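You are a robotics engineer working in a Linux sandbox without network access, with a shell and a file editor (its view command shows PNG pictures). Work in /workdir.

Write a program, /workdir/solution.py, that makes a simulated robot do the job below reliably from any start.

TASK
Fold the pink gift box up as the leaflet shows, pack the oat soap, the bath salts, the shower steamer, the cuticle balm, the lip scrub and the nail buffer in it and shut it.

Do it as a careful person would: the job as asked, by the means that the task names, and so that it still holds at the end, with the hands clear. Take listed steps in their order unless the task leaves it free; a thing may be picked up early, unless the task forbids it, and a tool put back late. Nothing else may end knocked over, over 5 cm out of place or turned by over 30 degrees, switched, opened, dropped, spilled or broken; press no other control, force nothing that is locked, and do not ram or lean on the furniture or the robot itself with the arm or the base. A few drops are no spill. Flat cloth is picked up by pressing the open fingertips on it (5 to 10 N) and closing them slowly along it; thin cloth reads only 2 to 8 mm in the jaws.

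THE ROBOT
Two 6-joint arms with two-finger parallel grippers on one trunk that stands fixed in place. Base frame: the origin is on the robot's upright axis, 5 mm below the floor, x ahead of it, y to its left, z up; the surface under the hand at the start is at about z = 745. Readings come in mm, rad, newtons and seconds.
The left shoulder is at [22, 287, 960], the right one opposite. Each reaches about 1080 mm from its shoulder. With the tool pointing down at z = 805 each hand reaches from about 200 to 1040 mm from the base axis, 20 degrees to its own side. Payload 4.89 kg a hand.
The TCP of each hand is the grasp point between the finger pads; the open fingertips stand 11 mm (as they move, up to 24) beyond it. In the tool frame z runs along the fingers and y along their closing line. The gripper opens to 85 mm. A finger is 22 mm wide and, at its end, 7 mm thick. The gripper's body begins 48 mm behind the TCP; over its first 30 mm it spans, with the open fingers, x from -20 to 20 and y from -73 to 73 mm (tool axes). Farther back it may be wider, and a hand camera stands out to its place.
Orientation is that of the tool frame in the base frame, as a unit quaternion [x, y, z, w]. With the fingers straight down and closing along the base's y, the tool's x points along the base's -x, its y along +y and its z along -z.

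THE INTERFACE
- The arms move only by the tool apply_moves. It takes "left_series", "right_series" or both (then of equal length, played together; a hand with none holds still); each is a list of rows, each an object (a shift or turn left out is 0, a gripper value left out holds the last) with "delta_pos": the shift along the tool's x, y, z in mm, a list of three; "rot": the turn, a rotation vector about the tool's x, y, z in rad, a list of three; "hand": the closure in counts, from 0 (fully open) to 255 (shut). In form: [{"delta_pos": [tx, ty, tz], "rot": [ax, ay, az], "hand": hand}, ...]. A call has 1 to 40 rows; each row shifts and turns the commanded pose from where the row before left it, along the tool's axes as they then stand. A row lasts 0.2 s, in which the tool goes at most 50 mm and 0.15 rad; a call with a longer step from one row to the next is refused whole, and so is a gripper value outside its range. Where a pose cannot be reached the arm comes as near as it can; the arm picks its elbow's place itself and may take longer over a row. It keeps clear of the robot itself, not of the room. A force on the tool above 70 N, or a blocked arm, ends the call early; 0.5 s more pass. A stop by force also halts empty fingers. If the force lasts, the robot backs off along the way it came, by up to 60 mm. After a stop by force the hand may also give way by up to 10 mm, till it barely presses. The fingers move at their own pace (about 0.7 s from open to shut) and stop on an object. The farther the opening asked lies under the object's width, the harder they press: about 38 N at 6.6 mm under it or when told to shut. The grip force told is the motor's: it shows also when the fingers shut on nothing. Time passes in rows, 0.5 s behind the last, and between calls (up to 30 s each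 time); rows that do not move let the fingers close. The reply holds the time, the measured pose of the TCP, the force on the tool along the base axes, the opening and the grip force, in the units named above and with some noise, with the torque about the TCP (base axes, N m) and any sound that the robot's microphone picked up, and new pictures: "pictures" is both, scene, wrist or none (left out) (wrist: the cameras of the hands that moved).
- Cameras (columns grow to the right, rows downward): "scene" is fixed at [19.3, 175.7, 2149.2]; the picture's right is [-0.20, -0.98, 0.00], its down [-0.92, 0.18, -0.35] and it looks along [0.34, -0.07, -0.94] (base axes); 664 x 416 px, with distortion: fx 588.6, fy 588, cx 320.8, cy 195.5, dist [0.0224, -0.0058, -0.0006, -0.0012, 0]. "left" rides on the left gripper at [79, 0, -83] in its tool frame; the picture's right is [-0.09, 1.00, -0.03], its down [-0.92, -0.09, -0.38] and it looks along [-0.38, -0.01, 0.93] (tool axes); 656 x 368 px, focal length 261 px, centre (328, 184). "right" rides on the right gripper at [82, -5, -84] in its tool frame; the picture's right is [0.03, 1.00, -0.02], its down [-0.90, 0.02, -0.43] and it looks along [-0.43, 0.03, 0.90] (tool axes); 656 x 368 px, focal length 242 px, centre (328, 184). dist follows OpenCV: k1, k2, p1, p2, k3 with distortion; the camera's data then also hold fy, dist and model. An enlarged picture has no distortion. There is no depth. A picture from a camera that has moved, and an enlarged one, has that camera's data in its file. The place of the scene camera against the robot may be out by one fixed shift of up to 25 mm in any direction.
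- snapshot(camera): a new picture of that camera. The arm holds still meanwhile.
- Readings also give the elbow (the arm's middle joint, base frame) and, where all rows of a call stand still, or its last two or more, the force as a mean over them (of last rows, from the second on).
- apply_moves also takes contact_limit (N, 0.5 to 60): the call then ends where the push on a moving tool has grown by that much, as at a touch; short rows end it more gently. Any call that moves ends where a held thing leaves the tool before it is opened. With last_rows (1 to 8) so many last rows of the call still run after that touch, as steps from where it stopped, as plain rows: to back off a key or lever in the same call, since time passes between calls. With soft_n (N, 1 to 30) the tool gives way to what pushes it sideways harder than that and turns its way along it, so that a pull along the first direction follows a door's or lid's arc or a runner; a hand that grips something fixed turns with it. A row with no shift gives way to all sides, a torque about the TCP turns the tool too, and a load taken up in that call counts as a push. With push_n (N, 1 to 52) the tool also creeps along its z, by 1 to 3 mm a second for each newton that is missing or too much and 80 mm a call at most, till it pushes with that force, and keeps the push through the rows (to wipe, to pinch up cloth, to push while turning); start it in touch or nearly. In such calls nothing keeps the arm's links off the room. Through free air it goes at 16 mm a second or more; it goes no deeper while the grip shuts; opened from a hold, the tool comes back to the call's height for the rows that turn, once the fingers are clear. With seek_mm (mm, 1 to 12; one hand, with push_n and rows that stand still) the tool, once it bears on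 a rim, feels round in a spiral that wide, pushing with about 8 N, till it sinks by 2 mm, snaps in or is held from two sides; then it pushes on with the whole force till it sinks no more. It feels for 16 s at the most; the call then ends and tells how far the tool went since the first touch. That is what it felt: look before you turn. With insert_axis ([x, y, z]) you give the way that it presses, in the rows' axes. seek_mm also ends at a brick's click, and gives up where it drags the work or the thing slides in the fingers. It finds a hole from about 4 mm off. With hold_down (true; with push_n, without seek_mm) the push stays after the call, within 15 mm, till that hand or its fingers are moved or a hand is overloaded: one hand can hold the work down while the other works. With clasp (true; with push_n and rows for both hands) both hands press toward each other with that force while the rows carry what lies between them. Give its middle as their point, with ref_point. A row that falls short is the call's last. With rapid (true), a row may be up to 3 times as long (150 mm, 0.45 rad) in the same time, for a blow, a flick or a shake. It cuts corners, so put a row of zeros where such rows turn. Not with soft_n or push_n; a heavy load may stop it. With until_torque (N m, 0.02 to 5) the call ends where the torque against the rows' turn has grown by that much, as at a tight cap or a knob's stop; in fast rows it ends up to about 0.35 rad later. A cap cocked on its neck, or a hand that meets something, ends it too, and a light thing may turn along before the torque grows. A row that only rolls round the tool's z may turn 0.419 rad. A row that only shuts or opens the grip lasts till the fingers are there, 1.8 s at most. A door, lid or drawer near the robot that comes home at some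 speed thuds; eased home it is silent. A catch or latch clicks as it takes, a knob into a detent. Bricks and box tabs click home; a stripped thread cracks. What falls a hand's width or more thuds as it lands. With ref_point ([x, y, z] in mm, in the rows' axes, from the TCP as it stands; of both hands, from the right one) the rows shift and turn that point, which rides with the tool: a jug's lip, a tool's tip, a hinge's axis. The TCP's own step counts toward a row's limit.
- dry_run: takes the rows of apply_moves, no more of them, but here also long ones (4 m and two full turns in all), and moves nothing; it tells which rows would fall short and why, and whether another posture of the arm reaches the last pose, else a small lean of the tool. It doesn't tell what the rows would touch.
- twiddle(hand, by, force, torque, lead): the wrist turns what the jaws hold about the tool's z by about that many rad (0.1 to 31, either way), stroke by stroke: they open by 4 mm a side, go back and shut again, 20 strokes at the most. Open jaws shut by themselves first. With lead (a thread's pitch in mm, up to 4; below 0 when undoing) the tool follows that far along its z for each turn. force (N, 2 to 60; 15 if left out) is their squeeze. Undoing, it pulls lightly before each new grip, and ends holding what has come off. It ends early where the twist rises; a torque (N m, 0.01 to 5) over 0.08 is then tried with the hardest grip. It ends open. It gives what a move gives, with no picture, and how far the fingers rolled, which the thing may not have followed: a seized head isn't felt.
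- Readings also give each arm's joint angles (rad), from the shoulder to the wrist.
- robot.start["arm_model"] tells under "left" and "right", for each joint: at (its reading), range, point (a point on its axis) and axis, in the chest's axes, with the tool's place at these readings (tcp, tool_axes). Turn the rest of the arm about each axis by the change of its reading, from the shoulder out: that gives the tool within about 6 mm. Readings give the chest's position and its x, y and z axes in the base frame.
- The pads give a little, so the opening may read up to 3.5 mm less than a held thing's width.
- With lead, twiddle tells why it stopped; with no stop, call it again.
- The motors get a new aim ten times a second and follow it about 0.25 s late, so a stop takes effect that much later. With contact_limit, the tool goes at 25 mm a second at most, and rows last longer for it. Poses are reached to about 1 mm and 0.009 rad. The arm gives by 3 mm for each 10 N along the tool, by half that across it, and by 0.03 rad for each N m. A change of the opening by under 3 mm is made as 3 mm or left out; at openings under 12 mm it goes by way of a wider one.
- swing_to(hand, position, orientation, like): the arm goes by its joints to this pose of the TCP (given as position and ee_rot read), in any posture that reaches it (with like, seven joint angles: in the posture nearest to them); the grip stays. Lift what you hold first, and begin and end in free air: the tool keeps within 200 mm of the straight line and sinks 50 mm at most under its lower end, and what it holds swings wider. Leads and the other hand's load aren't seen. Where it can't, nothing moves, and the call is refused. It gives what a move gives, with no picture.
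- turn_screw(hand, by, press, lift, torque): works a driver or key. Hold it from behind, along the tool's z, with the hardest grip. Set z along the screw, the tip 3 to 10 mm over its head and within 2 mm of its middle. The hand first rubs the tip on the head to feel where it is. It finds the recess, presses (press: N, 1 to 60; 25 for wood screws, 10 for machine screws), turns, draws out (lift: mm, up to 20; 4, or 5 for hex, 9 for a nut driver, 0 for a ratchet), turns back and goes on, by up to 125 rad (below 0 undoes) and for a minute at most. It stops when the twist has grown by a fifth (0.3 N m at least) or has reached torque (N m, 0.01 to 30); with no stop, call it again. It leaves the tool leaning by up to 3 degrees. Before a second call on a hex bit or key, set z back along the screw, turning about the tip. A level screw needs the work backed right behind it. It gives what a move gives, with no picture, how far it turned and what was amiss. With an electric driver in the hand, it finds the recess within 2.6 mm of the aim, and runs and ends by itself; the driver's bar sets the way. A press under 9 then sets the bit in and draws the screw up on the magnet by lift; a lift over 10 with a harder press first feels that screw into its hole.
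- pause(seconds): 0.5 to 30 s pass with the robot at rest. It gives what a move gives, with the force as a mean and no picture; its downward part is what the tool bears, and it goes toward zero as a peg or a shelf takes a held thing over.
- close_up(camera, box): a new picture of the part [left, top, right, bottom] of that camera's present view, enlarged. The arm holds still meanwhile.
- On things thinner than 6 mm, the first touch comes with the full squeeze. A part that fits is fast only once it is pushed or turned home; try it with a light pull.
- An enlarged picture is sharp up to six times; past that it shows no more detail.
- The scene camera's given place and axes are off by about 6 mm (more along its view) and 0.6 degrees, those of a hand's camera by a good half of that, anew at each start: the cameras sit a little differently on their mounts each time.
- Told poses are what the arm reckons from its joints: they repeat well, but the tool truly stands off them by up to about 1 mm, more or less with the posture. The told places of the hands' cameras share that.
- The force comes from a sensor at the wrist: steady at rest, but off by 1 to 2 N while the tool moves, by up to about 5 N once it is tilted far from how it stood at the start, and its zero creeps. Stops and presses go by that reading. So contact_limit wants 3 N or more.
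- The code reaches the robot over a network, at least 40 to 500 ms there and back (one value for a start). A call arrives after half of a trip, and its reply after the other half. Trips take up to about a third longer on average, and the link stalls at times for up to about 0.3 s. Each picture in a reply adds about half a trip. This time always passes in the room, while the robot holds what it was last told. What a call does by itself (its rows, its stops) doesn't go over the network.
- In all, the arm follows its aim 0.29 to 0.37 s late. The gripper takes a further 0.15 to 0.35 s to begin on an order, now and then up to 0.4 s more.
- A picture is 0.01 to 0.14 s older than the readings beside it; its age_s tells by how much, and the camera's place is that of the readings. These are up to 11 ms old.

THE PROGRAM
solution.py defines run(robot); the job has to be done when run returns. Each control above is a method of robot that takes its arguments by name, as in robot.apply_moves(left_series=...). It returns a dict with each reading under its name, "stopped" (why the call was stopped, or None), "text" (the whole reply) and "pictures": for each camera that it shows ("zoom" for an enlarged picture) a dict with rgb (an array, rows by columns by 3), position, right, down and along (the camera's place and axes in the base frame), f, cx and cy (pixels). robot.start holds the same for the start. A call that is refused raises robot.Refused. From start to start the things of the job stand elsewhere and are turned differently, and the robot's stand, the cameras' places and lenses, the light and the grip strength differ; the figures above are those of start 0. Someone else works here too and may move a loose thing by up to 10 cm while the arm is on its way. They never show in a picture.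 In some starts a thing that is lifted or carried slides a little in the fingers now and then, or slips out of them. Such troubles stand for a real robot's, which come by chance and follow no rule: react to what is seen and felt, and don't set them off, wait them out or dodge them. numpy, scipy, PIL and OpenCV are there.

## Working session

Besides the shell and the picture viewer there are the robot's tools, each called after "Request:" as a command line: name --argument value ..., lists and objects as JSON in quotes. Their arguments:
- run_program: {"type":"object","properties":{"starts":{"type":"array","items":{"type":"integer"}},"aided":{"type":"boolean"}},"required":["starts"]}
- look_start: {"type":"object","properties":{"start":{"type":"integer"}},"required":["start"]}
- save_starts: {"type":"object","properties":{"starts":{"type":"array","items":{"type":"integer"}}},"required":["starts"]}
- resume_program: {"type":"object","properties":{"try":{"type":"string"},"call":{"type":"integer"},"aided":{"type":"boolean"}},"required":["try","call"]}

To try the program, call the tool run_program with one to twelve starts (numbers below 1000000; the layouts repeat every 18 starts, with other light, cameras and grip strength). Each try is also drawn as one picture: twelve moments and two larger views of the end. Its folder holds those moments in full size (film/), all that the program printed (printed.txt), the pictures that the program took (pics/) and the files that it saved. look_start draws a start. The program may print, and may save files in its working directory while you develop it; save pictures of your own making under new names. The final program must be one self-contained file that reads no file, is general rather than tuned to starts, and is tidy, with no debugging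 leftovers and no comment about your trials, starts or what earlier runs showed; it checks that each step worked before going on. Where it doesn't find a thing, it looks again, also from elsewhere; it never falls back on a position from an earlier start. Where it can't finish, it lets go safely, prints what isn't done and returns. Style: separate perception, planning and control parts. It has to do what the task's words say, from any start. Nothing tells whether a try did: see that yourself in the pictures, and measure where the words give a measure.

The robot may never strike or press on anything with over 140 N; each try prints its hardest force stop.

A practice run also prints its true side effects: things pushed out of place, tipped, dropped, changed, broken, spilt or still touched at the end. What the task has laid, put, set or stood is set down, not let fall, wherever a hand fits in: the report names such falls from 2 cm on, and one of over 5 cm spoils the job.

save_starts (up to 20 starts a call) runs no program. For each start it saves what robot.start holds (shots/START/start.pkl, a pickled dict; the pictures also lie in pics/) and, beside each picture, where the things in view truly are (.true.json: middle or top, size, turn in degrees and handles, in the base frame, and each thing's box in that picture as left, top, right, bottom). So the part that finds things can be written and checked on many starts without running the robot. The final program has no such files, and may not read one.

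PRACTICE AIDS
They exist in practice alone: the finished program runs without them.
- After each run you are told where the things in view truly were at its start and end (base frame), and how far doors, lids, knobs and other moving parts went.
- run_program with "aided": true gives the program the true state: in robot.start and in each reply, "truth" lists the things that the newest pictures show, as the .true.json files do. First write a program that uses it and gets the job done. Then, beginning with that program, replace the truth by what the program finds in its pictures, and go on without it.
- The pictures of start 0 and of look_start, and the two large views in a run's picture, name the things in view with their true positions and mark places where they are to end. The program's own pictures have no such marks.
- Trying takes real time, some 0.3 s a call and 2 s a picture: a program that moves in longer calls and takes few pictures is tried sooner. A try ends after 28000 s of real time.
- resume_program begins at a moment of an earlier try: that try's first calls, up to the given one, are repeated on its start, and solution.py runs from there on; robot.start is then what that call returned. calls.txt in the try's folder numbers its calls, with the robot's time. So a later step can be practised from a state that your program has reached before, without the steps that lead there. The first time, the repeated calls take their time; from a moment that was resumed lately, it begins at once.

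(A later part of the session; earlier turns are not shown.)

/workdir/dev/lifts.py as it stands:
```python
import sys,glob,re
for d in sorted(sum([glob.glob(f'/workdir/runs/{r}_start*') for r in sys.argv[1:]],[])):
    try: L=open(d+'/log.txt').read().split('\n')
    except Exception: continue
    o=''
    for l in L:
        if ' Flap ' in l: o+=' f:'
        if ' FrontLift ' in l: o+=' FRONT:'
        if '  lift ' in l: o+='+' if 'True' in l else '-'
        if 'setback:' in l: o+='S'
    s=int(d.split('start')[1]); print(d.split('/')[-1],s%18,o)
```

Request:
run_program --starts '[2010,2064,2065,2073,2074,2076,2078,2079,2080,2083,2086,2088]' --aided true

```text
start 2010: the program ran to its end; ended at 1438 s after 603 calls; force stops 0; side effects: none; picture: runs/087_start2010/film.png
truly, at the start (base frame, mm): pink gift box middle [802.0, 130.0, 744.0], turned 25.0 degrees; oat soap middle [774.0, -57.0, 762.0], turned -178.0 degrees; pink gift box inside top [802.0, 131.0, 745.0], turned 25.0 degrees; bath salts middle [777.0, -128.0, 762.0], turned -69.0 degrees; shower steamer middle [848.0, -64.0, 762.0], turned -66.0 degrees; cuticle balm middle [955.0, -66.0, 759.0], turned -142.0 degrees; lip scrub middle [851.0, -122.0, 761.0], turned 114.0 degrees; nail buffer middle [928.0, -144.0, 760.0], turned -92.0 degrees; pink gift box left lid wing middle [602.0, 292.0, 744.0], turned to 0.0 degrees (shut 90.0, open 0.0); pink gift box left back ear middle [643.0, 183.0, 744.0], turned to 0.0 degrees (shut 90.0, open 0.0); pink gift box lid middle [706.0, 336.0, 744.0], turned to 0.0 degrees (shut 90.0, open 0.0); pink gift box back wall middle [753.0, 235.0, 744.0], turned to 0.0 degrees (shut 90.0, open 0.0); pink gift box lid flap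 middle [660.0, 434.0, 744.0], turned to -0.0 degrees (shut 90.0, open 0.0); pink gift box left side middle [692.0, 78.0, 744.0], turned to 0.1 degrees (shut 90.0, open 0.0); gift board middle [855.0, -109.0, 747.0], turned -99.0 degrees; pink gift box left front ear middle [742.0, -27.0, 744.0], turned to 0.0 degrees (shut 90.0, open 0.0)
truly, at the end (base frame, mm): 
truly, parts that move: pink gift box left lid wing turns from 90 (shut) to 0 (open) degrees: 0 at the start, -5.1 to 156.7 on the way, 93.7 at the end; pink gift box left back ear turns from 90 (shut) to 0 (open) degrees: 0 at the start, -45.8 to 155.7 on the way, 91 at the end; pink gift box lid turns from 90 (shut) to 0 (open) degrees: 0 at the start, -2.1 to 91.8 on the way, 91.8 at the end; pink gift box back wall turns from 90 (shut) to 0 (open) degrees: 0 at the start, -0.3 to 87.8 on the way, 87.8 at the end; pink gift box lid flap turns from 90 (shut) to 0 (open) degrees: -0 at the start, -0 to 134.9 on the way, 88 at the end; pink gift box left side turns from 90 (shut) to 0 (open) degrees: 0.1 at the start, 0 to 153.8 on the way, 90.4 at the end; pink gift box left front ear turns from 90 (shut) to 0 (open) degrees: 0 at the start, -24.8 to 154.9 on the way, 89.6 at the end; pink gift box right lid wing turns from 90 (shut) to 0 (open) degrees: -0 at the start, -0 to 155.1 on the way, 92.8 at the end
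[]

start 2064: the program ran to its end; ended at 383 s after 163 calls; force stops 0; side effects: none; picture: runs/087_start2064/film.png
truly, at the start (base frame, mm): pink gift box middle [802.0, 130.0, 744.0], turned 25.0 degrees; oat soap middle [774.0, -58.0, 762.0], turned -178.0 degrees; pink gift box inside top [802.0, 131.0, 745.0], turned 25.0 degrees; bath salts middle [777.0, -128.0, 762.0], turned -69.0 degrees; shower steamer middle [848.0, -63.0, 762.0], turned -66.0 degrees; cuticle balm middle [955.0, -66.0, 759.0], turned -142.0 degrees; lip scrub middle [851.0, -122.0, 761.0], turned 114.0 degrees; nail buffer middle [928.0, -144.0, 760.0], turned -92.0 degrees; pink gift box left lid wing middle [602.0, 292.0, 744.0], turned to 0.0 degrees (shut 90.0, open 0.0); pink gift box lid middle [706.0, 336.0, 744.0], turned to 0.0 degrees (shut 90.0, open 0.0); pink gift box left back ear middle [643.0, 183.0, 744.0], turned to 0.0 degrees (shut 90.0, open 0.0); pink gift box back wall middle [753.0, 235.0, 744.0], turned to 0.0 degrees (shut 90.0, open 0.0); pink gift box lid flap middle [660.0, 434.0, 744.0], turned to -0.0 degrees (shut 90.0, open 0.0); pink gift box right lid wing middle [806.0, 388.0, 744.0], turned to -0.0 degrees (shut 90.0, open 0.0); pink gift box left side middle [692.0, 78.0, 744.0], turned to 0.0 degrees (shut 90.0, open 0.0); pink gift box right back ear middle [864.0, 286.0, 744.0], turned to 0.0 degrees (shut 90.0, open 0.0)
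truly, at the end (base frame, mm): pink gift box middle [769.0, 277.0, 744.0], turned 28.0 degrees; oat soap middle [800.0, -13.0, 759.0], turned 168.0 degrees; pink gift box inside top [768.0, 278.0, 745.0], turned 28.0 degrees; bath salts middle [785.0, -83.0, 760.0], turned -83.0 degrees; shower steamer middle [870.0, -37.0, 760.0], turned -80.0 degrees; cuticle balm middle [973.0, -65.0, 758.0], turned -155.0 degrees; lip scrub middle [859.0, -95.0, 760.0], turned 100.0 degrees; nail buffer middle [928.0, -134.0, 759.0], turned -106.0 degrees; pink gift box left lid wing middle [560.0, 427.0, 744.0], turned to 0.0 degrees (shut 90.0, open 0.0); pink gift box left back ear middle [622.0, 325.0, 770.0], turned to -24.6 degrees (shut 90.0, open 0.0)
truly, parts that move: pink gift box left lid wing turns from 90 (shut) to 0 (open) degrees: 0 at the start, 0 to 0 on the way, 0 at the end; pink gift box lid turns from 90 (shut) to 0 (open) degrees: 0 at the start, 0 to 0 on the way, -0 at the end; pink gift box left back ear turns from 90 (shut) to 0 (open) degrees: 0 at the start, -47.3 to 0.3 on the way, -24.6 at the end; pink gift box back wall turns from 90 (shut) to 0 (open) degrees: 0 at the start, 0 to 0.1 on the way, 0 at the end; pink gift box lid flap turns from 90 (shut) to 0 (open) degrees: -0 at the start, -0 to -0 on the way, 0 at the end; pink gift box right lid wing turns from 90 (shut) to 0 (open) degrees: -0 at the start, -0 to -0 on the way, -0 at the end; pink gift box left side turns from 90 (shut) to 0 (open) degrees: 0 at the start, 0 to 154.2 on the way, 92.1 at the end; pink gift box right back ear turns from 90 (shut) to 0 (open) degrees: 0 at the start, -39.3 to 0 on the way, -19.1 at the end
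['162@377 not done, because the hands have no room: turn the front ears in; fold the front w']

start 2065: the program ran to its end; ended at 1168 s after 599 calls; force stops 0; side effects: none; picture: runs/087_start2065/film.png
truly, at the start (base frame, mm): pink gift box middle [840.0, 261.0, 736.0], turned -8.0 degrees; oat soap middle [685.0, -210.0, 753.0], turned -6.0 degrees; pink gift box inside top [840.0, 262.0, 737.0], turned -8.0 degrees; bath salts middle [753.0, -259.0, 755.0], turned -80.0 degrees; shower steamer middle [689.0, -130.0, 754.0], turned -96.0 degrees; cuticle balm middle [772.0, -166.0, 750.0], turned 171.0 degrees; lip scrub middle [693.0, -55.0, 752.0], turned -108.0 degrees; nail buffer middle [777.0, -89.0, 752.0], turned -129.0 degrees; pink gift box left side middle [719.0, 279.0, 736.0], turned to 0.0 degrees (shut 90.0, open 0.0); pink gift box left back ear middle [736.0, 393.0, 736.0], turned to 0.0 degrees (shut 90.0, open 0.0); pink gift box left front ear middle [702.0, 164.0, 736.0], turned to -0.0 degrees (shut 90.0, open 0.0); gift board middle [731.0, -153.0, 738.0], turned -8.0 degrees; pink gift box back wall middle [857.0, 375.0, 736.0], turned to -0.0 degrees (shut 90.0, open 0.0); pink gift box left lid wing middle [762.0, 507.0, 736.0], turned to 0.0 degrees (shut 90.0, open 0.0); pink gift box front wall middle [823.0, 147.0, 736.0], turned to -0.0 degrees (shut 90.0, open 0.0); pink gift box wall top middle [819.0, 118.0, 736.0], turned to -0.0 degrees (shut 90.0, open 0.0)
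truly, at the end (base frame, mm): 
truly, parts that move: pink gift box left side turns from 90 (shut) to 0 (open) degrees: 0 at the start, 0 to 153.6 on the way, 90.6 at the end; pink gift box left back ear turns from 90 (shut) to 0 (open) degrees: 0 at the start, -44.8 to 157.8 on the way, 91 at the end; pink gift box left front ear turns from 90 (shut) to 0 (open) degrees: -0 at the start, -44.9 to 156.8 on the way, 89.6 at the end; pink gift box back wall turns from 90 (shut) to 0 (open) degrees: -0 at the start, -0.2 to 87.8 on the way, 87.8 at the end; pink gift box left lid wing turns from 90 (shut) to 0 (open) degrees: 0 at the start, -5.3 to 156.6 on the way, 93.5 at the end; pink gift box front wall turns from 90 (shut) to 0 (open) degrees: -0 at the start, -1.4 to 90.5 on the way, 89.5 at the end; pink gift box wall top turns from 90 (shut) to 0 (open) degrees: -0 at the start, -0.7 to 102.9 on the way, 89 at the end; pink gift box right side turns from 90 (shut) to 0 (open) degrees: 0 at the start, 0 to 152.6 on the way, 90.1 at the end
[]

start 2073: the program ran to its end; ended at 1056 s after 535 calls; force stops 0; side effects: none; picture: runs/087_start2073/film.png
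truly, at the start (base frame, mm): pink gift box middle [603.0, 241.0, 743.0], turned 18.0 degrees; oat soap middle [463.0, -218.0, 759.0], turned 126.0 degrees; pink gift box inside top [602.0, 242.0, 744.0], turned 18.0 degrees; bath salts middle [535.0, -243.0, 761.0], turned 15.0 degrees; shower steamer middle [510.0, -69.0, 759.0], turned -5.0 degrees; cuticle balm middle [500.0, -130.0, 757.0], turned -11.0 degrees; lip scrub middle [578.0, -150.0, 760.0], turned 147.0 degrees; nail buffer middle [575.0, -78.0, 758.0], turned 133.0 degrees; pink gift box right side middle [719.0, 278.0, 743.0], turned to 0.0 degrees (shut 90.0, open 0.0); pink gift box back wall middle [567.0, 351.0, 743.0], turned to -0.0 degrees (shut 90.0, open 0.0); pink gift box right back ear middle [683.0, 387.0, 743.0], turned to 0.0 degrees (shut 90.0, open 0.0); pink gift box front wall middle [638.0, 130.0, 743.0], turned to -0.0 degrees (shut 90.0, open 0.0); pink gift box right front ear middle [755.0, 167.0, 743.0], turned to -0.0 degrees (shut 90.0, open 0.0); pink gift box wall top middle [647.0, 104.0, 743.0], turned to -0.0 degrees (shut 90.0, open 0.0); pink gift box left side middle [487.0, 203.0, 743.0], turned to 0.0 degrees (shut 90.0, open 0.0); pink gift box inner wall middle [656.0, 77.0, 743.0], turned to -0.0 degrees (shut 90.0, open 0.0)
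truly, at the end (base frame, mm): gift board middle [520.0, -150.0, 745.0], turned -18.0 degrees; pink gift box back wall middle [554.0, 330.0, 769.0], turned to 87.8 degrees (shut 90.0, open 0.0)
truly, parts that move: pink gift box right side turns from 90 (shut) to 0 (open) degrees: 0 at the start, 0 to 154.4 on the way, 90.3 at the end; pink gift box back wall turns from 90 (shut) to 0 (open) degrees: -0 at the start, -0.1 to 88 on the way, 87.8 at the end; pink gift box right back ear turns from 90 (shut) to 0 (open) degrees: 0 at the start, -48 to 155.3 on the way, 91.2 at the end; pink gift box front wall turns from 90 (shut) to 0 (open) degrees: -0 at the start, -0 to 90.6 on the way, 89.5 at the end; pink gift box right front ear turns from 90 (shut) to 0 (open) degrees: -0 at the start, -48.1 to 154 on the way, 89.6 at the end; pink gift box wall top turns from 90 (shut) to 0 (open) degrees: -0 at the start, -0.1 to 102.3 on the way, 88.5 at the end; pink gift box left side turns from 90 (shut) to 0 (open) degrees: 0 at the start, 0 to 154.6 on the way, 90.2 at the end; pink gift box inner wall turns from 90 (shut) to 0 (open) degrees: -0 at the start, -0 to 95.2 on the way, 90.7 at the end
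[]

start 2074: the program ran to its end; ended at 1274 s after 540 calls; force stops 0; side effects: none; picture: runs/087_start2074/film.png
truly, at the start (base frame, mm): pink gift box middle [460.0, 164.0, 739.0], turned 20.0 degrees; oat soap middle [542.0, -216.0, 755.0], turned -49.0 degrees; pink gift box inside top [460.0, 165.0, 740.0], turned 20.0 degrees; bath salts middle [522.0, -155.0, 757.0], turned -39.0 degrees; shower steamer middle [463.0, -196.0, 756.0], turned 122.0 degrees; cuticle balm middle [366.0, -223.0, 753.0], turned -153.0 degrees; lip scrub middle [439.0, -144.0, 754.0], turned -137.0 degrees; nail buffer middle [366.0, -156.0, 755.0], turned 58.0 degrees; gift box leaflet middle [741.0, 109.0, 871.0], turned -84.0 degrees; pink gift box right side middle [575.0, 205.0, 739.0], turned to 0.0 degrees (shut 90.0, open 0.0); pink gift box right back ear middle [536.0, 313.0, 739.0], turned to 0.0 degrees (shut 90.0, open 0.0); pink gift box right front ear middle [614.0, 95.0, 739.0], turned to -0.0 degrees (shut 90.0, open 0.0); coral towel middle [645.0, -418.0, 760.0], its own corners [[604.0, -305.0, 744.0], [566.0, -413.0, 744.0], [547.0, -532.0, 745.0], [636.0, -324.0, 781.0]], 29% lying open; pink gift box front wall middle [499.0, 55.0, 739.0], turned to -0.0 degrees (shut 90.0, open 0.0); pink gift box back wall middle [421.0, 272.0, 739.0], turned to -0.0 degrees (shut 90.0, open 0.0); pink gift box wall top middle [509.0, 28.0, 739.0], turned to -0.0 degrees (shut 90.0, open 0.0)
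truly, at the end (base frame, mm): pink gift box middle [500.0, 160.0, 739.0], turned -6.0 degrees; pink gift box inside top [500.0, 161.0, 740.0], turned -6.0 degrees; gift board middle [461.0, -186.0, 741.0], turned 101.0 degrees; coral towel middle [645.0, -418.0, 760.0], its own corners [[604.0, -305.0, 744.0], [566.0, -413.0, 744.0], [547.0, -532.0, 745.0], [636.0, -324.0, 781.0]], 29% lying open
truly, parts that move: pink gift box right side turns from 90 (shut) to 0 (open) degrees: 0 at the start, 0 to 154.5 on the way, 90 at the end; pink gift box right back ear turns from 90 (shut) to 0 (open) degrees: 0 at the start, -48.6 to 156.1 on the way, 91.2 at the end; pink gift box right front ear turns from 90 (shut) to 0 (open) degrees: -0 at the start, -48.7 to 152.2 on the way, 89.6 at the end; pink gift box front wall turns from 90 (shut) to 0 (open) degrees: -0 at the start, -0.3 to 90.5 on the way, 89.5 at the end; pink gift box back wall turns from 90 (shut) to 0 (open) degrees: -0 at the start, -0.1 to 87.8 on the way, 87.8 at the end; pink gift box wall top turns from 90 (shut) to 0 (open) degrees: -0 at the start, -0.3 to 102.8 on the way, 88.7 at the end; pink gift box right lid wing turns from 90 (shut) to 0 (open) degrees: 0 at the start, 0 to 155.5 on the way, 93 at the end; pink gift box left side turns from 90 (shut) to 0 (open) degrees: 0 at the start, 0 to 154.4 on the way, 90.4 at the end
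[]

start 2076: the program ran to its end; ended at 1101 s after 558 calls; force stops 0; side effects: none; picture: runs/087_start2076/film.png
truly, at the start (base frame, mm): pink gift box middle [471.0, 97.0, 738.0], turned 1.0 degrees; oat soap middle [409.0, -171.0, 753.0], turned 84.0 degrees; pink gift box inside top [471.0, 98.0, 739.0], turned 1.0 degrees; bath salts middle [410.0, -234.0, 755.0], turned -143.0 degrees; shower steamer middle [474.0, -192.0, 755.0], turned -153.0 degrees; cuticle balm middle [477.0, -263.0, 752.0], turned 123.0 degrees; lip scrub middle [562.0, -191.0, 755.0], turned -54.0 degrees; nail buffer middle [561.0, -248.0, 754.0], turned 106.0 degrees; gift box leaflet middle [800.0, -25.0, 870.0], turned -98.0 degrees; pink gift box right side middle [593.0, 99.0, 738.0], turned to 0.0 degrees (shut 90.0, open 0.0); pink gift box right front ear middle [594.0, -18.0, 738.0], turned to -0.0 degrees (shut 90.0, open 0.0); coral towel middle [645.0, -449.0, 758.0], its own corners [[607.0, -335.0, 743.0], [566.0, -441.0, 743.0], [543.0, -560.0, 744.0], [638.0, -355.0, 779.0]], 29% lying open; pink gift box right back ear middle [591.0, 214.0, 738.0], turned to 0.0 degrees (shut 90.0, open 0.0); pink gift box front wall middle [472.0, -19.0, 738.0], turned to -0.0 degrees (shut 90.0, open 0.0); pink gift box wall top middle [473.0, -47.0, 738.0], turned to -0.0 degrees (shut 90.0, open 0.0); pink gift box inner wall middle [473.0, -75.0, 738.0], turned to -0.0 degrees (shut 90.0, open 0.0)
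truly, at the end (base frame, mm): pink gift box inside top [510.0, 16.0, 739.0], turned 7.0 degrees; gift board middle [490.0, -209.0, 740.0], turned -93.0 degrees; pink gift box wall top middle [521.0, -72.0, 790.0], turned to 88.7 degrees (shut 90.0, open 0.0); pink gift box front wall middle [521.0, -74.0, 764.0], turned to 89.5 degrees (shut 90.0, open 0.0); pink gift box lid flap middle [520.0, -66.0, 767.0], turned to 87.6 degrees (shut 90.0, open 0.0); pink gift box inner wall middle [521.0, -69.0, 764.0], turned to 90.5 degrees (shut 90.0, open 0.0); coral towel middle [645.0, -449.0, 758.0], its own corners [[607.0, -335.0, 743.0], [566.0, -441.0, 743.0], [543.0, -560.0, 744.0], [638.0, -355.0, 779.0]], 29% lying open; pink gift box left lid wing middle [419.0, 5.0, 769.0], turned to 92.6 degrees (shut 90.0, open 0.0)
truly, parts that move: pink gift box right side turns from 90 (shut) to 0 (open) degrees: 0 at the start, 0 to 152.6 on the way, 90 at the end; pink gift box right front ear turns from 90 (shut) to 0 (open) degrees: -0 at the start, -40.4 to 152.2 on the way, 89.6 at the end; pink gift box right back ear turns from 90 (shut) to 0 (open) degrees: 0 at the start, -40.3 to 156.2 on the way, 91.3 at the end; pink gift box front wall turns from 90 (shut) to 0 (open) degrees: -0 at the start, -0 to 90.5 on the way, 89.5 at the end; pink gift box wall top turns from 90 (shut) to 0 (open) degrees: -0 at the start, -0.2 to 101.2 on the way, 88.7 at the end; pink gift box inner wall turns from 90 (shut) to 0 (open) degrees: -0 at the start, -0.6 to 105.9 on the way, 90.5 at the end; pink gift box lid flap turns from 90 (shut) to 0 (open) degrees: 0 at the start, 0 to 135 on the way, 87.6 at the end; pink gift box right lid wing turns from 90 (shut) to 0 (open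) degrees: 0 at the start, 0 to 154.7 on the way, 92.5 at the end
[]

start 2078: the program ran to its end; ended at 1287 s after 649 calls; force stops 0; side effects: none; picture: runs/087_start2078/film.png
truly, at the start (base frame, mm): pink gift box middle [467.0, 229.0, 738.0], turned -4.0 degrees; oat soap middle [439.0, -43.0, 754.0], turned -131.0 degrees; pink gift box inside top [467.0, 230.0, 739.0], turned -4.0 degrees; bath salts middle [516.0, -62.0, 755.0], turned -105.0 degrees; shower steamer middle [474.0, -147.0, 755.0], turned -10.0 degrees; cuticle balm middle [388.0, -109.0, 753.0], turned -128.0 degrees; lip scrub middle [426.0, -222.0, 754.0], turned -68.0 degrees; nail buffer middle [346.0, -217.0, 755.0], turned -158.0 degrees; pink gift box right side middle [589.0, 220.0, 738.0], turned to 0.0 degrees (shut 90.0, open 0.0); pink gift box right front ear middle [580.0, 104.0, 738.0], turned to -0.0 degrees (shut 90.0, open 0.0); pink gift box front wall middle [459.0, 114.0, 738.0], turned to -0.0 degrees (shut 90.0, open 0.0); pink gift box wall top middle [456.0, 86.0, 738.0], turned to -0.0 degrees (shut 90.0, open 0.0); pink gift box inner wall middle [454.0, 58.0, 738.0], turned to -0.0 degrees (shut 90.0, open 0.0); gift box leaflet middle [786.0, 238.0, 869.0], turned -102.0 degrees; pink gift box right back ear middle [598.0, 335.0, 738.0], turned to 0.0 degrees (shut 90.0, open 0.0); pink gift box back wall middle [476.0, 345.0, 738.0], turned to -0.0 degrees (shut 90.0, open 0.0)
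truly, at the end (base frame, mm): gift board middle [423.0, -141.0, 740.0], turned 152.0 degrees; coral towel middle [646.0, -333.0, 758.0], its own corners [[616.0, -217.0, 743.0], [568.0, -321.0, 743.0], [538.0, -438.0, 744.0], [646.0, -239.0, 779.0]], 29% lying open; pink gift box back wall middle [485.0, 321.0, 764.0], turned to 87.9 degrees (shut 90.0, open 0.0); pink gift box lid middle [474.0, 237.0, 791.0], turned to 91.6 degrees (shut 90.0, open 0.0)
truly, parts that move: pink gift box right side turns from 90 (shut) to 0 (open) degrees: 0 at the start, 0 to 154.7 on the way, 89.5 at the end; pink gift box right front ear turns from 90 (shut) to 0 (open) degrees: -0 at the start, -49.2 to 154 on the way, 89.6 at the end; pink gift box front wall turns from 90 (shut) to 0 (open) degrees: -0 at the start, -0.3 to 90.6 on the way, 89.5 at the end; pink gift box wall top turns from 90 (shut) to 0 (open) degrees: -0 at the start, -0.3 to 102.8 on the way, 89 at the end; pink gift box inner wall turns from 90 (shut) to 0 (open) degrees: -0 at the start, -0.1 to 105.9 on the way, 90.2 at the end; pink gift box right back ear turns from 90 (shut) to 0 (open) degrees: 0 at the start, -49.2 to 159 on the way, 92 at the end; pink gift box back wall turns from 90 (shut) to 0 (open) degrees: -0 at the start, -0.2 to 87.9 on the way, 87.9 at the end; pink gift box lid turns from 90 (shut) to 0 (open) degrees: 0 at the start, -2.2 to 91.6 on the way, 91.6 at the end
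["461@960 setback: the card's edge kept slipping off the finger\n"]

start 2079: the program ran to its end; ended at 1194 s after 626 calls; force stops 0; side effects: none; picture: runs/087_start2079/film.png
truly, at the start (base frame, mm): pink gift box middle [640.0, 192.0, 736.0], turned 6.0 degrees; oat soap middle [556.0, -88.0, 752.0], turned 32.0 degrees; pink gift box inside top [639.0, 193.0, 737.0], turned 6.0 degrees; bath salts middle [559.0, -170.0, 754.0], turned 64.0 degrees; shower steamer middle [621.0, -116.0, 753.0], turned -39.0 degrees; cuticle balm middle [635.0, -201.0, 751.0], turned 93.0 degrees; lip scrub middle [730.0, -97.0, 753.0], turned -72.0 degrees; nail buffer middle [740.0, -189.0, 752.0], turned 29.0 degrees; pink gift box left side middle [518.0, 179.0, 736.0], turned to 0.0 degrees (shut 90.0, open 0.0); pink gift box front wall middle [651.0, 77.0, 736.0], turned to -0.0 degrees (shut 90.0, open 0.0); pink gift box left front ear middle [530.0, 64.0, 736.0], turned to -0.0 degrees (shut 90.0, open 0.0); pink gift box wall top middle [654.0, 48.0, 736.0], turned to -0.0 degrees (shut 90.0, open 0.0); pink gift box back wall middle [628.0, 307.0, 736.0], turned to -0.0 degrees (shut 90.0, open 0.0); pink gift box left back ear middle [507.0, 294.0, 736.0], turned to 0.0 degrees (shut 90.0, open 0.0); pink gift box inner wall middle [657.0, 21.0, 736.0], turned to -0.0 degrees (shut 90.0, open 0.0); pink gift box right side middle [761.0, 204.0, 736.0], turned to 0.0 degrees (shut 90.0, open 0.0)
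truly, at the end (base frame, mm): pink gift box inside top [621.0, 195.0, 737.0], turned 14.0 degrees; gift board middle [639.0, -139.0, 738.0], turned -98.0 degrees
truly, parts that move: pink gift box left side turns from 90 (shut) to 0 (open) degrees: 0 at the start, 0 to 155 on the way, 90.4 at the end; pink gift box front wall turns from 90 (shut) to 0 (open) degrees: -0 at the start, -0 to 90.6 on the way, 89.5 at the end; pink gift box left front ear turns from 90 (shut) to 0 (open) degrees: -0 at the start, -50.6 to 153.3 on the way, 89.6 at the end; pink gift box wall top turns from 90 (shut) to 0 (open) degrees: -0 at the start, -1 to 99.7 on the way, 88.5 at the end; pink gift box back wall turns from 90 (shut) to 0 (open) degrees: -0 at the start, -0.3 to 88.5 on the way, 88.5 at the end; pink gift box left back ear turns from 90 (shut) to 0 (open) degrees: 0 at the start, -50.6 to 157.1 on the way, 92.1 at the end; pink gift box inner wall turns from 90 (shut) to 0 (open) degrees: -0 at the start, -1.1 to 106.1 on the way, 90.7 at the end; pink gift box right side turns from 90 (shut) to 0 (open) degrees: 0 at the start, 0 to 153.4 on the way, 90.2 at the end
['572@1076 setback with the nail buffer: the thing slipped out\n']

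start 2080: the program ran to its end; ended at 1123 s after 575 calls; force stops 0; side effects: none; picture: runs/087_start2080/film.png
truly, at the start (base frame, mm): pink gift box middle [707.0, 205.0, 748.0], turned -8.0 degrees; oat soap middle [740.0, -108.0, 765.0], turned 16.0 degrees; pink gift box inside top [708.0, 207.0, 749.0], turned -8.0 degrees; bath salts middle [755.0, -177.0, 766.0], turned -102.0 degrees; shower steamer middle [828.0, -150.0, 765.0], turned -88.0 degrees; cuticle balm middle [812.0, -98.0, 763.0], turned -102.0 degrees; lip scrub middle [919.0, -70.0, 764.0], turned 43.0 degrees; nail buffer middle [892.0, -165.0, 764.0], turned -146.0 degrees; pink gift box left side middle [586.0, 222.0, 748.0], turned to -0.0 degrees (shut 90.0, open 0.0); pink gift box back wall middle [723.0, 320.0, 748.0], turned to -0.0 degrees (shut 90.0, open 0.0); pink gift box left back ear middle [602.0, 335.0, 748.0], turned to 0.0 degrees (shut 90.0, open 0.0); pink gift box front wall middle [692.0, 91.0, 748.0], turned to -0.0 degrees (shut 90.0, open 0.0); pink gift box left front ear middle [571.0, 106.0, 748.0], turned to -0.0 degrees (shut 90.0, open 0.0); pink gift box right side middle [828.0, 189.0, 748.0], turned to 0.0 degrees (shut 90.0, open 0.0); pink gift box wall top middle [689.0, 63.0, 748.0], turned to -0.0 degrees (shut 90.0, open 0.0); pink gift box right back ear middle [843.0, 304.0, 748.0], turned to 0.0 degrees (shut 90.0, open 0.0)
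truly, at the end (base frame, mm): 
truly, parts that move: pink gift box left side turns from 90 (shut) to 0 (open) degrees: -0 at the start, -0 to 154.7 on the way, 90.5 at the end; pink gift box back wall turns from 90 (shut) to 0 (open) degrees: -0 at the start, -0.1 to 88.3 on the way, 88.3 at the end; pink gift box left back ear turns from 90 (shut) to 0 (open) degrees: 0 at the start, -49.3 to 156.8 on the way, 92.1 at the end; pink gift box front wall turns from 90 (shut) to 0 (open) degrees: -0 at the start, -0 to 90.6 on the way, 89.5 at the end; pink gift box left front ear turns from 90 (shut) to 0 (open) degrees: -0 at the start, -49.4 to 154.4 on the way, 89.6 at the end; pink gift box right side turns from 90 (shut) to 0 (open) degrees: 0 at the start, 0 to 153 on the way, 90.1 at the end; pink gift box wall top turns from 90 (shut) to 0 (open) degrees: -0 at the start, -0 to 99.6 on the way, 89 at the end; pink gift box right back ear turns from 90 (shut) to 0 (open) degrees: 0 at the start, -42.3 to 156.4 on the way, 91.9 at the end
[]

start 2083: the program ran to its end; ended at 1203 s after 631 calls; force stops 0; side effects: none; picture: runs/087_start2083/film.png
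truly, at the start (base frame, mm): pink gift box middle [840.0, 261.0, 736.0], turned -8.0 degrees; oat soap middle [685.0, -210.0, 753.0], turned -6.0 degrees; pink gift box inside top [840.0, 262.0, 737.0], turned -8.0 degrees; bath salts middle [753.0, -259.0, 755.0], turned -80.0 degrees; shower steamer middle [689.0, -130.0, 754.0], turned -96.0 degrees; cuticle balm middle [772.0, -166.0, 750.0], turned 171.0 degrees; lip scrub middle [693.0, -55.0, 752.0], turned -108.0 degrees; nail buffer middle [777.0, -89.0, 752.0], turned -129.0 degrees; gift board middle [731.0, -153.0, 738.0], turned -8.0 degrees; pink gift box left front ear middle [702.0, 164.0, 736.0], turned to -0.0 degrees (shut 90.0, open 0.0); pink gift box left side middle [719.0, 279.0, 736.0], turned to 0.0 degrees (shut 90.0, open 0.0); coral towel middle [995.0, -301.0, 757.0], its own corners [[965.0, -185.0, 741.0], [917.0, -289.0, 742.0], [886.0, -406.0, 743.0], [995.0, -207.0, 778.0]], 29% lying open; pink gift box left back ear middle [736.0, 393.0, 736.0], turned to 0.0 degrees (shut 90.0, open 0.0); pink gift box front wall middle [823.0, 147.0, 736.0], turned to -0.0 degrees (shut 90.0, open 0.0); pink gift box wall top middle [819.0, 118.0, 736.0], turned to -0.0 degrees (shut 90.0, open 0.0); pink gift box inner wall middle [815.0, 91.0, 736.0], turned to -0.0 degrees (shut 90.0, open 0.0)
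truly, at the end (base frame, mm): pink gift box inside top [780.0, 153.0, 737.0], turned 10.0 degrees
truly, parts that move: pink gift box left front ear turns from 90 (shut) to 0 (open) degrees: -0 at the start, -50.7 to 154.6 on the way, 89.6 at the end; pink gift box left side turns from 90 (shut) to 0 (open) degrees: 0 at the start, 0 to 155 on the way, 90.8 at the end; pink gift box left back ear turns from 90 (shut) to 0 (open) degrees: 0 at the start, -50.7 to 155.7 on the way, 91.5 at the end; pink gift box front wall turns from 90 (shut) to 0 (open) degrees: -0 at the start, -0 to 90.5 on the way, 89.5 at the end; pink gift box wall top turns from 90 (shut) to 0 (open) degrees: -0 at the start, -0.6 to 100.3 on the way, 88.8 at the end; pink gift box inner wall turns from 90 (shut) to 0 (open) degrees: -0 at the start, -0 to 105.7 on the way, 90.4 at the end; pink gift box back wall turns from 90 (shut) to 0 (open) degrees: -0 at the start, -0.4 to 88.6 on the way, 88.4 at the end; pink gift box right side turns from 90 (shut) to 0 (open) degrees: 0 at the start, 0 to 152.1 on the way, 90.5 at the end
['490@962 setback with the cuticle balm: the grip was amiss\n']

start 2086: the program ran to its end; ended at 1094 s after 556 calls; force stops 0; side effects: none; picture: runs/087_start2086/film.png
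truly, at the start (base frame, mm): pink gift box middle [502.0, 180.0, 748.0], turned 8.0 degrees; oat soap middle [427.0, -70.0, 764.0], turned 178.0 degrees; pink gift box inside top [501.0, 181.0, 749.0], turned 8.0 degrees; bath salts middle [422.0, -151.0, 765.0], turned -98.0 degrees; shower steamer middle [503.0, -94.0, 765.0], turned -151.0 degrees; cuticle balm middle [505.0, -161.0, 763.0], turned 67.0 degrees; lip scrub middle [595.0, -70.0, 765.0], turned 154.0 degrees; nail buffer middle [581.0, -181.0, 764.0], turned 97.0 degrees; pink gift box right side middle [622.0, 198.0, 748.0], turned to 0.0 degrees (shut 90.0, open 0.0); pink gift box front wall middle [519.0, 65.0, 748.0], turned to -0.0 degrees (shut 90.0, open 0.0); coral towel middle [694.0, -369.0, 769.0], its own corners [[664.0, -253.0, 753.0], [616.0, -357.0, 754.0], [585.0, -474.0, 755.0], [694.0, -275.0, 790.0]], 29% lying open; pink gift box wall top middle [523.0, 37.0, 748.0], turned to -0.0 degrees (shut 90.0, open 0.0); pink gift box right front ear middle [639.0, 82.0, 748.0], turned to -0.0 degrees (shut 90.0, open 0.0); pink gift box back wall middle [485.0, 294.0, 748.0], turned to -0.0 degrees (shut 90.0, open 0.0); pink gift box inner wall middle [527.0, 10.0, 748.0], turned to -0.0 degrees (shut 90.0, open 0.0); pink gift box left side middle [381.0, 162.0, 748.0], turned to -0.0 degrees (shut 90.0, open 0.0)
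truly, at the end (base frame, mm): pink gift box inside top [540.0, 179.0, 749.0], turned 7.0 degrees; gift board middle [501.0, -125.0, 750.0], turned -94.0 degrees; coral towel middle [694.0, -369.0, 769.0], its own corners [[664.0, -253.0, 753.0], [616.0, -357.0, 754.0], [585.0, -474.0, 755.0], [694.0, -275.0, 790.0]], 29% lying open
truly, parts that move: pink gift box right side turns from 90 (shut) to 0 (open) degrees: 0 at the start, 0 to 152.7 on the way, 90.5 at the end; pink gift box front wall turns from 90 (shut) to 0 (open) degrees: -0 at the start, -0 to 90.6 on the way, 89.5 at the end; pink gift box wall top turns from 90 (shut) to 0 (open) degrees: -0 at the start, -0.1 to 102.8 on the way, 88.6 at the end; pink gift box right front ear turns from 90 (shut) to 0 (open) degrees: -0 at the start, -41 to 153.3 on the way, 89.6 at the end; pink gift box back wall turns from 90 (shut) to 0 (open) degrees: -0 at the start, -0.3 to 87.8 on the way, 87.8 at the end; pink gift box inner wall turns from 90 (shut) to 0 (open) degrees: -0 at the start, -0.3 to 105.8 on the way, 90.6 at the end; pink gift box left side turns from 90 (shut) to 0 (open) degrees: -0 at the start, -0 to 155.8 on the way, 90.3 at the end; pink gift box lid flap turns from 90 (shut) to 0 (open) degrees: 0 at the start, 0 to 134.9 on the way, 87.3 at the end
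['402@846 setback with the nail buffer: a finger came down on something\n']

start 2088: the program ran to its end; ended at 1099 s after 568 calls; force stops 0; side effects: none; picture: runs/087_start2088/film.png
truly, at the start (base frame, mm): pink gift box middle [510.0, 239.0, 746.0], turned -16.0 degrees; oat soap middle [367.0, -134.0, 761.0], turned 87.0 degrees; pink gift box inside top [511.0, 240.0, 747.0], turned -16.0 degrees; bath salts middle [354.0, -210.0, 763.0], turned 35.0 degrees; shower steamer middle [461.0, -164.0, 763.0], turned 127.0 degrees; cuticle balm middle [434.0, -243.0, 759.0], turned 178.0 degrees; lip scrub middle [558.0, -169.0, 762.0], turned -105.0 degrees; nail buffer middle [518.0, -228.0, 762.0], turned 142.0 degrees; pink gift box right side middle [628.0, 206.0, 746.0], turned to 0.0 degrees (shut 90.0, open 0.0); pink gift box right front ear middle [596.0, 94.0, 746.0], turned to -0.0 degrees (shut 90.0, open 0.0); pink gift box front wall middle [479.0, 127.0, 746.0], turned to -0.0 degrees (shut 90.0, open 0.0); pink gift box wall top middle [471.0, 100.0, 746.0], turned to -0.0 degrees (shut 90.0, open 0.0); pink gift box right back ear middle [659.0, 316.0, 746.0], turned to 0.0 degrees (shut 90.0, open 0.0); gift box leaflet middle [853.0, 51.0, 877.0], turned -107.0 degrees; pink gift box inner wall middle [463.0, 73.0, 746.0], turned to 0.0 degrees (shut 90.0, open 0.0); pink gift box back wall middle [542.0, 350.0, 746.0], turned to -0.0 degrees (shut 90.0, open 0.0)
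truly, at the end (base frame, mm): pink gift box inside top [509.0, 240.0, 747.0], turned -9.0 degrees; gift board middle [451.0, -192.0, 748.0], turned -95.0 degrees; coral towel middle [668.0, -413.0, 766.0], its own corners [[636.0, -297.0, 751.0], [589.0, -402.0, 751.0], [561.0, -520.0, 752.0], [666.0, -319.0, 787.0]], 29% lying open; pink gift box back wall middle [524.0, 327.0, 772.0], turned to 88.6 degrees (shut 90.0, open 0.0); pink gift box lid middle [510.0, 243.0, 795.0], turned to 93.4 degrees (shut 90.0, open 0.0)
truly, parts that move: pink gift box right side turns from 90 (shut) to 0 (open) degrees: 0 at the start, 0 to 155.2 on the way, 90.1 at the end; pink gift box right front ear turns from 90 (shut) to 0 (open) degrees: -0 at the start, -51.3 to 151.3 on the way, 89.6 at the end; pink gift box front wall turns from 90 (shut) to 0 (open) degrees: -0 at the start, -0.3 to 90.5 on the way, 89.5 at the end; pink gift box wall top turns from 90 (shut) to 0 (open) degrees: -0 at the start, -0.2 to 99.6 on the way, 88.4 at the end; pink gift box right back ear turns from 90 (shut) to 0 (open) degrees: 0 at the start, -51.2 to 155.2 on the way, 91.2 at the end; pink gift box inner wall turns from 90 (shut) to 0 (open) degrees: 0 at the start, -0.4 to 105.7 on the way, 90.8 at the end; pink gift box back wall turns from 90 (shut) to 0 (open) degrees: -0 at the start, -0.1 to 88.6 on the way, 88.6 at the end; pink gift box left lid wing turns from 90 (shut) to 0 (open) degrees: 0 at the start, 0 to 154.7 on the way, 92.4 at the end
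[]
```

```bash
cd /workdir && python3 dev/lifts.py 087; cut -c1-210 runs/087_start2064/log.txt | head -70; grep -n -A14 "Pinch" runs/087_start2010/log.txt | cut -c1-200 | head -30
```

```text
087_start2010 12  f:+ f:+ FRONT:+ f:+ f:+ f:+
087_start2064 12  f:+ f:+
087_start2065 13  f:+ f:+ FRONT:-+ f:+ f:--+ f:+
087_start2073 3  f:+ f:+ FRONT:+ f:+ f:+ f:+
087_start2074 4  f:+ f:+ FRONT:+ f:+ f:+ f:+
087_start2076 6  f:+ f:+ FRONT:---+ f:+ f:+ f:+
087_start2078 8  f:+ f:+ FRONT:+ f:+ f:+ f:-------S f:+
087_start2079 9  f:+ f:+ FRONT:-----+ f:+ f:+ f:+
087_start2080 10  f:+ f:+ FRONT:---+ f:+ f:+ f:+
087_start2083 13  f:+ f:+ FRONT:+ f:+ f:+ f:+
087_start2086 16  f:+ f:+ FRONT:+ f:+ f:+ f:+
087_start2088 0  f:+ f:+ FRONT:---+ f:+ f:+ f:+
0@0 STEP 0
4@7 Probe left m20
7@15   touch left -1.7
25@54   things soap:0.79[2,2] salts:0.69[1,1] buffer:0.63[0,1] scrub:0.50[1,1] balm:0.38[0,-2] steamer:0.32[0,-1]
25@54 survey at[804,130,25] err[1.5,-0.2,-0.8] z742.9 [802.0, 130.0, 744.0] {'left': array([ 0.2, -0.3,  0.1,  1.3, -1. ,  0.5]), 'right': array([-0.2, -0.3,  0.1,  1. ,  2.6,  6.9])} far187
25@54 done: find the blank and the things
25@54 STEP 1
25@54 Flap left flip m17 hold[  4. -31.] to-135/35 cam135
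28@66   touch right -1.2
31@70   press [-0. -1. 26.]
33@75   confirm 83 0.92 ['err[0.3,1.1,-0.4]']
54@102   lift True push3.6 z-0.8
62@135 look 208 0.84 at[804,129,25] err[2.0,-0.8,-0.1] fw=92/91 ffe=-20/-19 fbe=-18/-19
62@135 Pinch left m20 hold[   1. -304.] to135/20 cam-135
65@145   touch right -3.2
68@148   press [ 0. -0.  5.]
70@152   confirm 100 0.83 ['err[-0.2,3.0,0.4]']
80@175 look 271 0.98 at[781,235,28] err[2.0,-0.8,-0.2] ffe=-20/-19 fbe=-18/-19
85@186   things soap:0.78[0,0] salts:0.70[0,1] buffer:0.62[-1,1] scrub:0.49[0,1] steamer:0.47[0,1] balm:0.40[0,-1]
85@186 Pinch left m20 hold[ -43. -399.] to135/20 cam-135
88@198   touch right -3.3
91@201   press [-0.  0.  6.]
93@205   confirm 140 0.94 ['err[1.5,3.0,-0.2]']
103@226 look 269 0.99 at[770,274,28] err[1.7,-0.7,-0.3] ffe=-20/-19 fbe=-18/-19
108@238   things soap:0.76[0,0] salts:0.70[1,2] buffer:0.65[-1,1] steamer:0.56[0,1] scrub:0.51[0,2] balm:0.41[-2,-1]
108@238 Flap left m15 hold[ 41. -59.] to-135/35 cam45
111@251   touch right 0.3
114@255   press [-6. -3. 25.]
116@259   confirm 119 0.96 ['err[1.3,-1.0,-0.1]']
136@285   lift True push2.8 z1.0
144@319 look 289 0.98 at[771,276,28] err[1.8,-0.5,-0.2] nw=92/92 nfe=-26/-25 nbe=-23 ffe=-21/-19 fbe=-18/-19
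144@319 done: fold the side walls up
144@319 STEP 2
144@319 Fork left m13 hold[ -66. -161.] to-135/35 cam135
147@329   touch right -1.2
150@333   press [-4. -2. 27.]
152@337   confirm 109 0.87 ['err[1.4,0.5,-0.4]']
162@377 look 211 0.95 at[771,277,28] err[1.7,-0.1,-0.2] nw=92/92 nfe=-26/-25 nbe=-23 fw=86/85 ffe=96/89 fbe=-19/-19
162@377 Fork left m-22 hold[ -70. -158.] to-90/20 cam180
162@377 not done, because the hands have no room: turn the front ears in; fold the front wall over the ears; turn the back ears in; fold the back wall; fold the lid's wings and tuck flap; pack the things; shut 
14:61@147 Pinch left m20 hold[   0. -305.] to135/20 cam-135
15-64@158   touch right -2.3
16-67@161   press [ 0. -0.  4.]
17-69@165   confirm 99 0.88 ['err[1.2,4.2,0.1]']
18-79@190 look 293 0.98 at[776,241,26] err[0.4,-0.5,0.3] ffe=-27/-26 fbe=-25/-26
19-84@203   things soap:0.77[0,0] salts:0.66[1,1] balm:0.64[-2,0] buffer:0.64[0,2] steamer:0.54[0,1] scrub:0.53[0,2]
20:84@203 Pinch left m20 hold[ -25. -410.] to135/20 cam-135
21-87@216   touch right -3.2
22-89@218   press [ 0. -1.  4.]
23-91@222   confirm 95 0.92 ['err[-0.5,0.4,0.7]']
24-101@245 look 296 0.99 at[771,259,26] err[0.6,-0.8,0.4] ffe=-27/-26 fbe=-25/-26
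25-106@258   things soap:0.76[1,0] salts:0.66[1,1] buffer:0.65[0,2] balm:0.62[-2,0] steamer:0.58[0,1] scrub:0.51[0,1]
26-106@258 Flap left m20 hold[ 41. -59.] to-135/35 cam45
27-109@272   touch right 0.8
28-112@277   press [-4. -3. 26.]
29-114@281   confirm 144 0.97 ['err[0.0,0.9,0.5]']
30-134@312   lift True push3.3 z0.7
31-142@349 look 314 0.99 at[772,261,26] err[0.4,-0.8,0.3] nw=92/92 nfe=-25/-24 nbe=-22 ffe=-27/-26 fbe=-25/-26
32-142@349 done: fold the side walls up
33-142@349 STEP 2
34-142@349 Fork left m7 hold[ -66. -161.] to-135/35 cam135
--
52:212@552 Pinch left m20
53-214@556   confirm 38 0.75 ['err[1.3,-2.5,0.9]']
54-221@572 look 275 0.96 at[773,262,26] err[0.2,-0.6,0.3] fw=51/50 nfe=96/91 nbe=-23 fw=88/88 ffe=104/90 fbe=-25/-26
55:221@572 Pinch left m20
56-223@576   confirm 39 0.97 ['err[3.1,-1.8,-0.3]']
57-230@592 look 260 0.96 at[772,262,26] err[0.1,-0.6,0.2] fw=52/50 nfe=97/91 nbe=-23 ffe=105/90 fbe=-25/-26
58:230@592 Pinch left m20
59-232@597   confirm 57 0.84 ['err[2.1,-1.9,0.4]']
```

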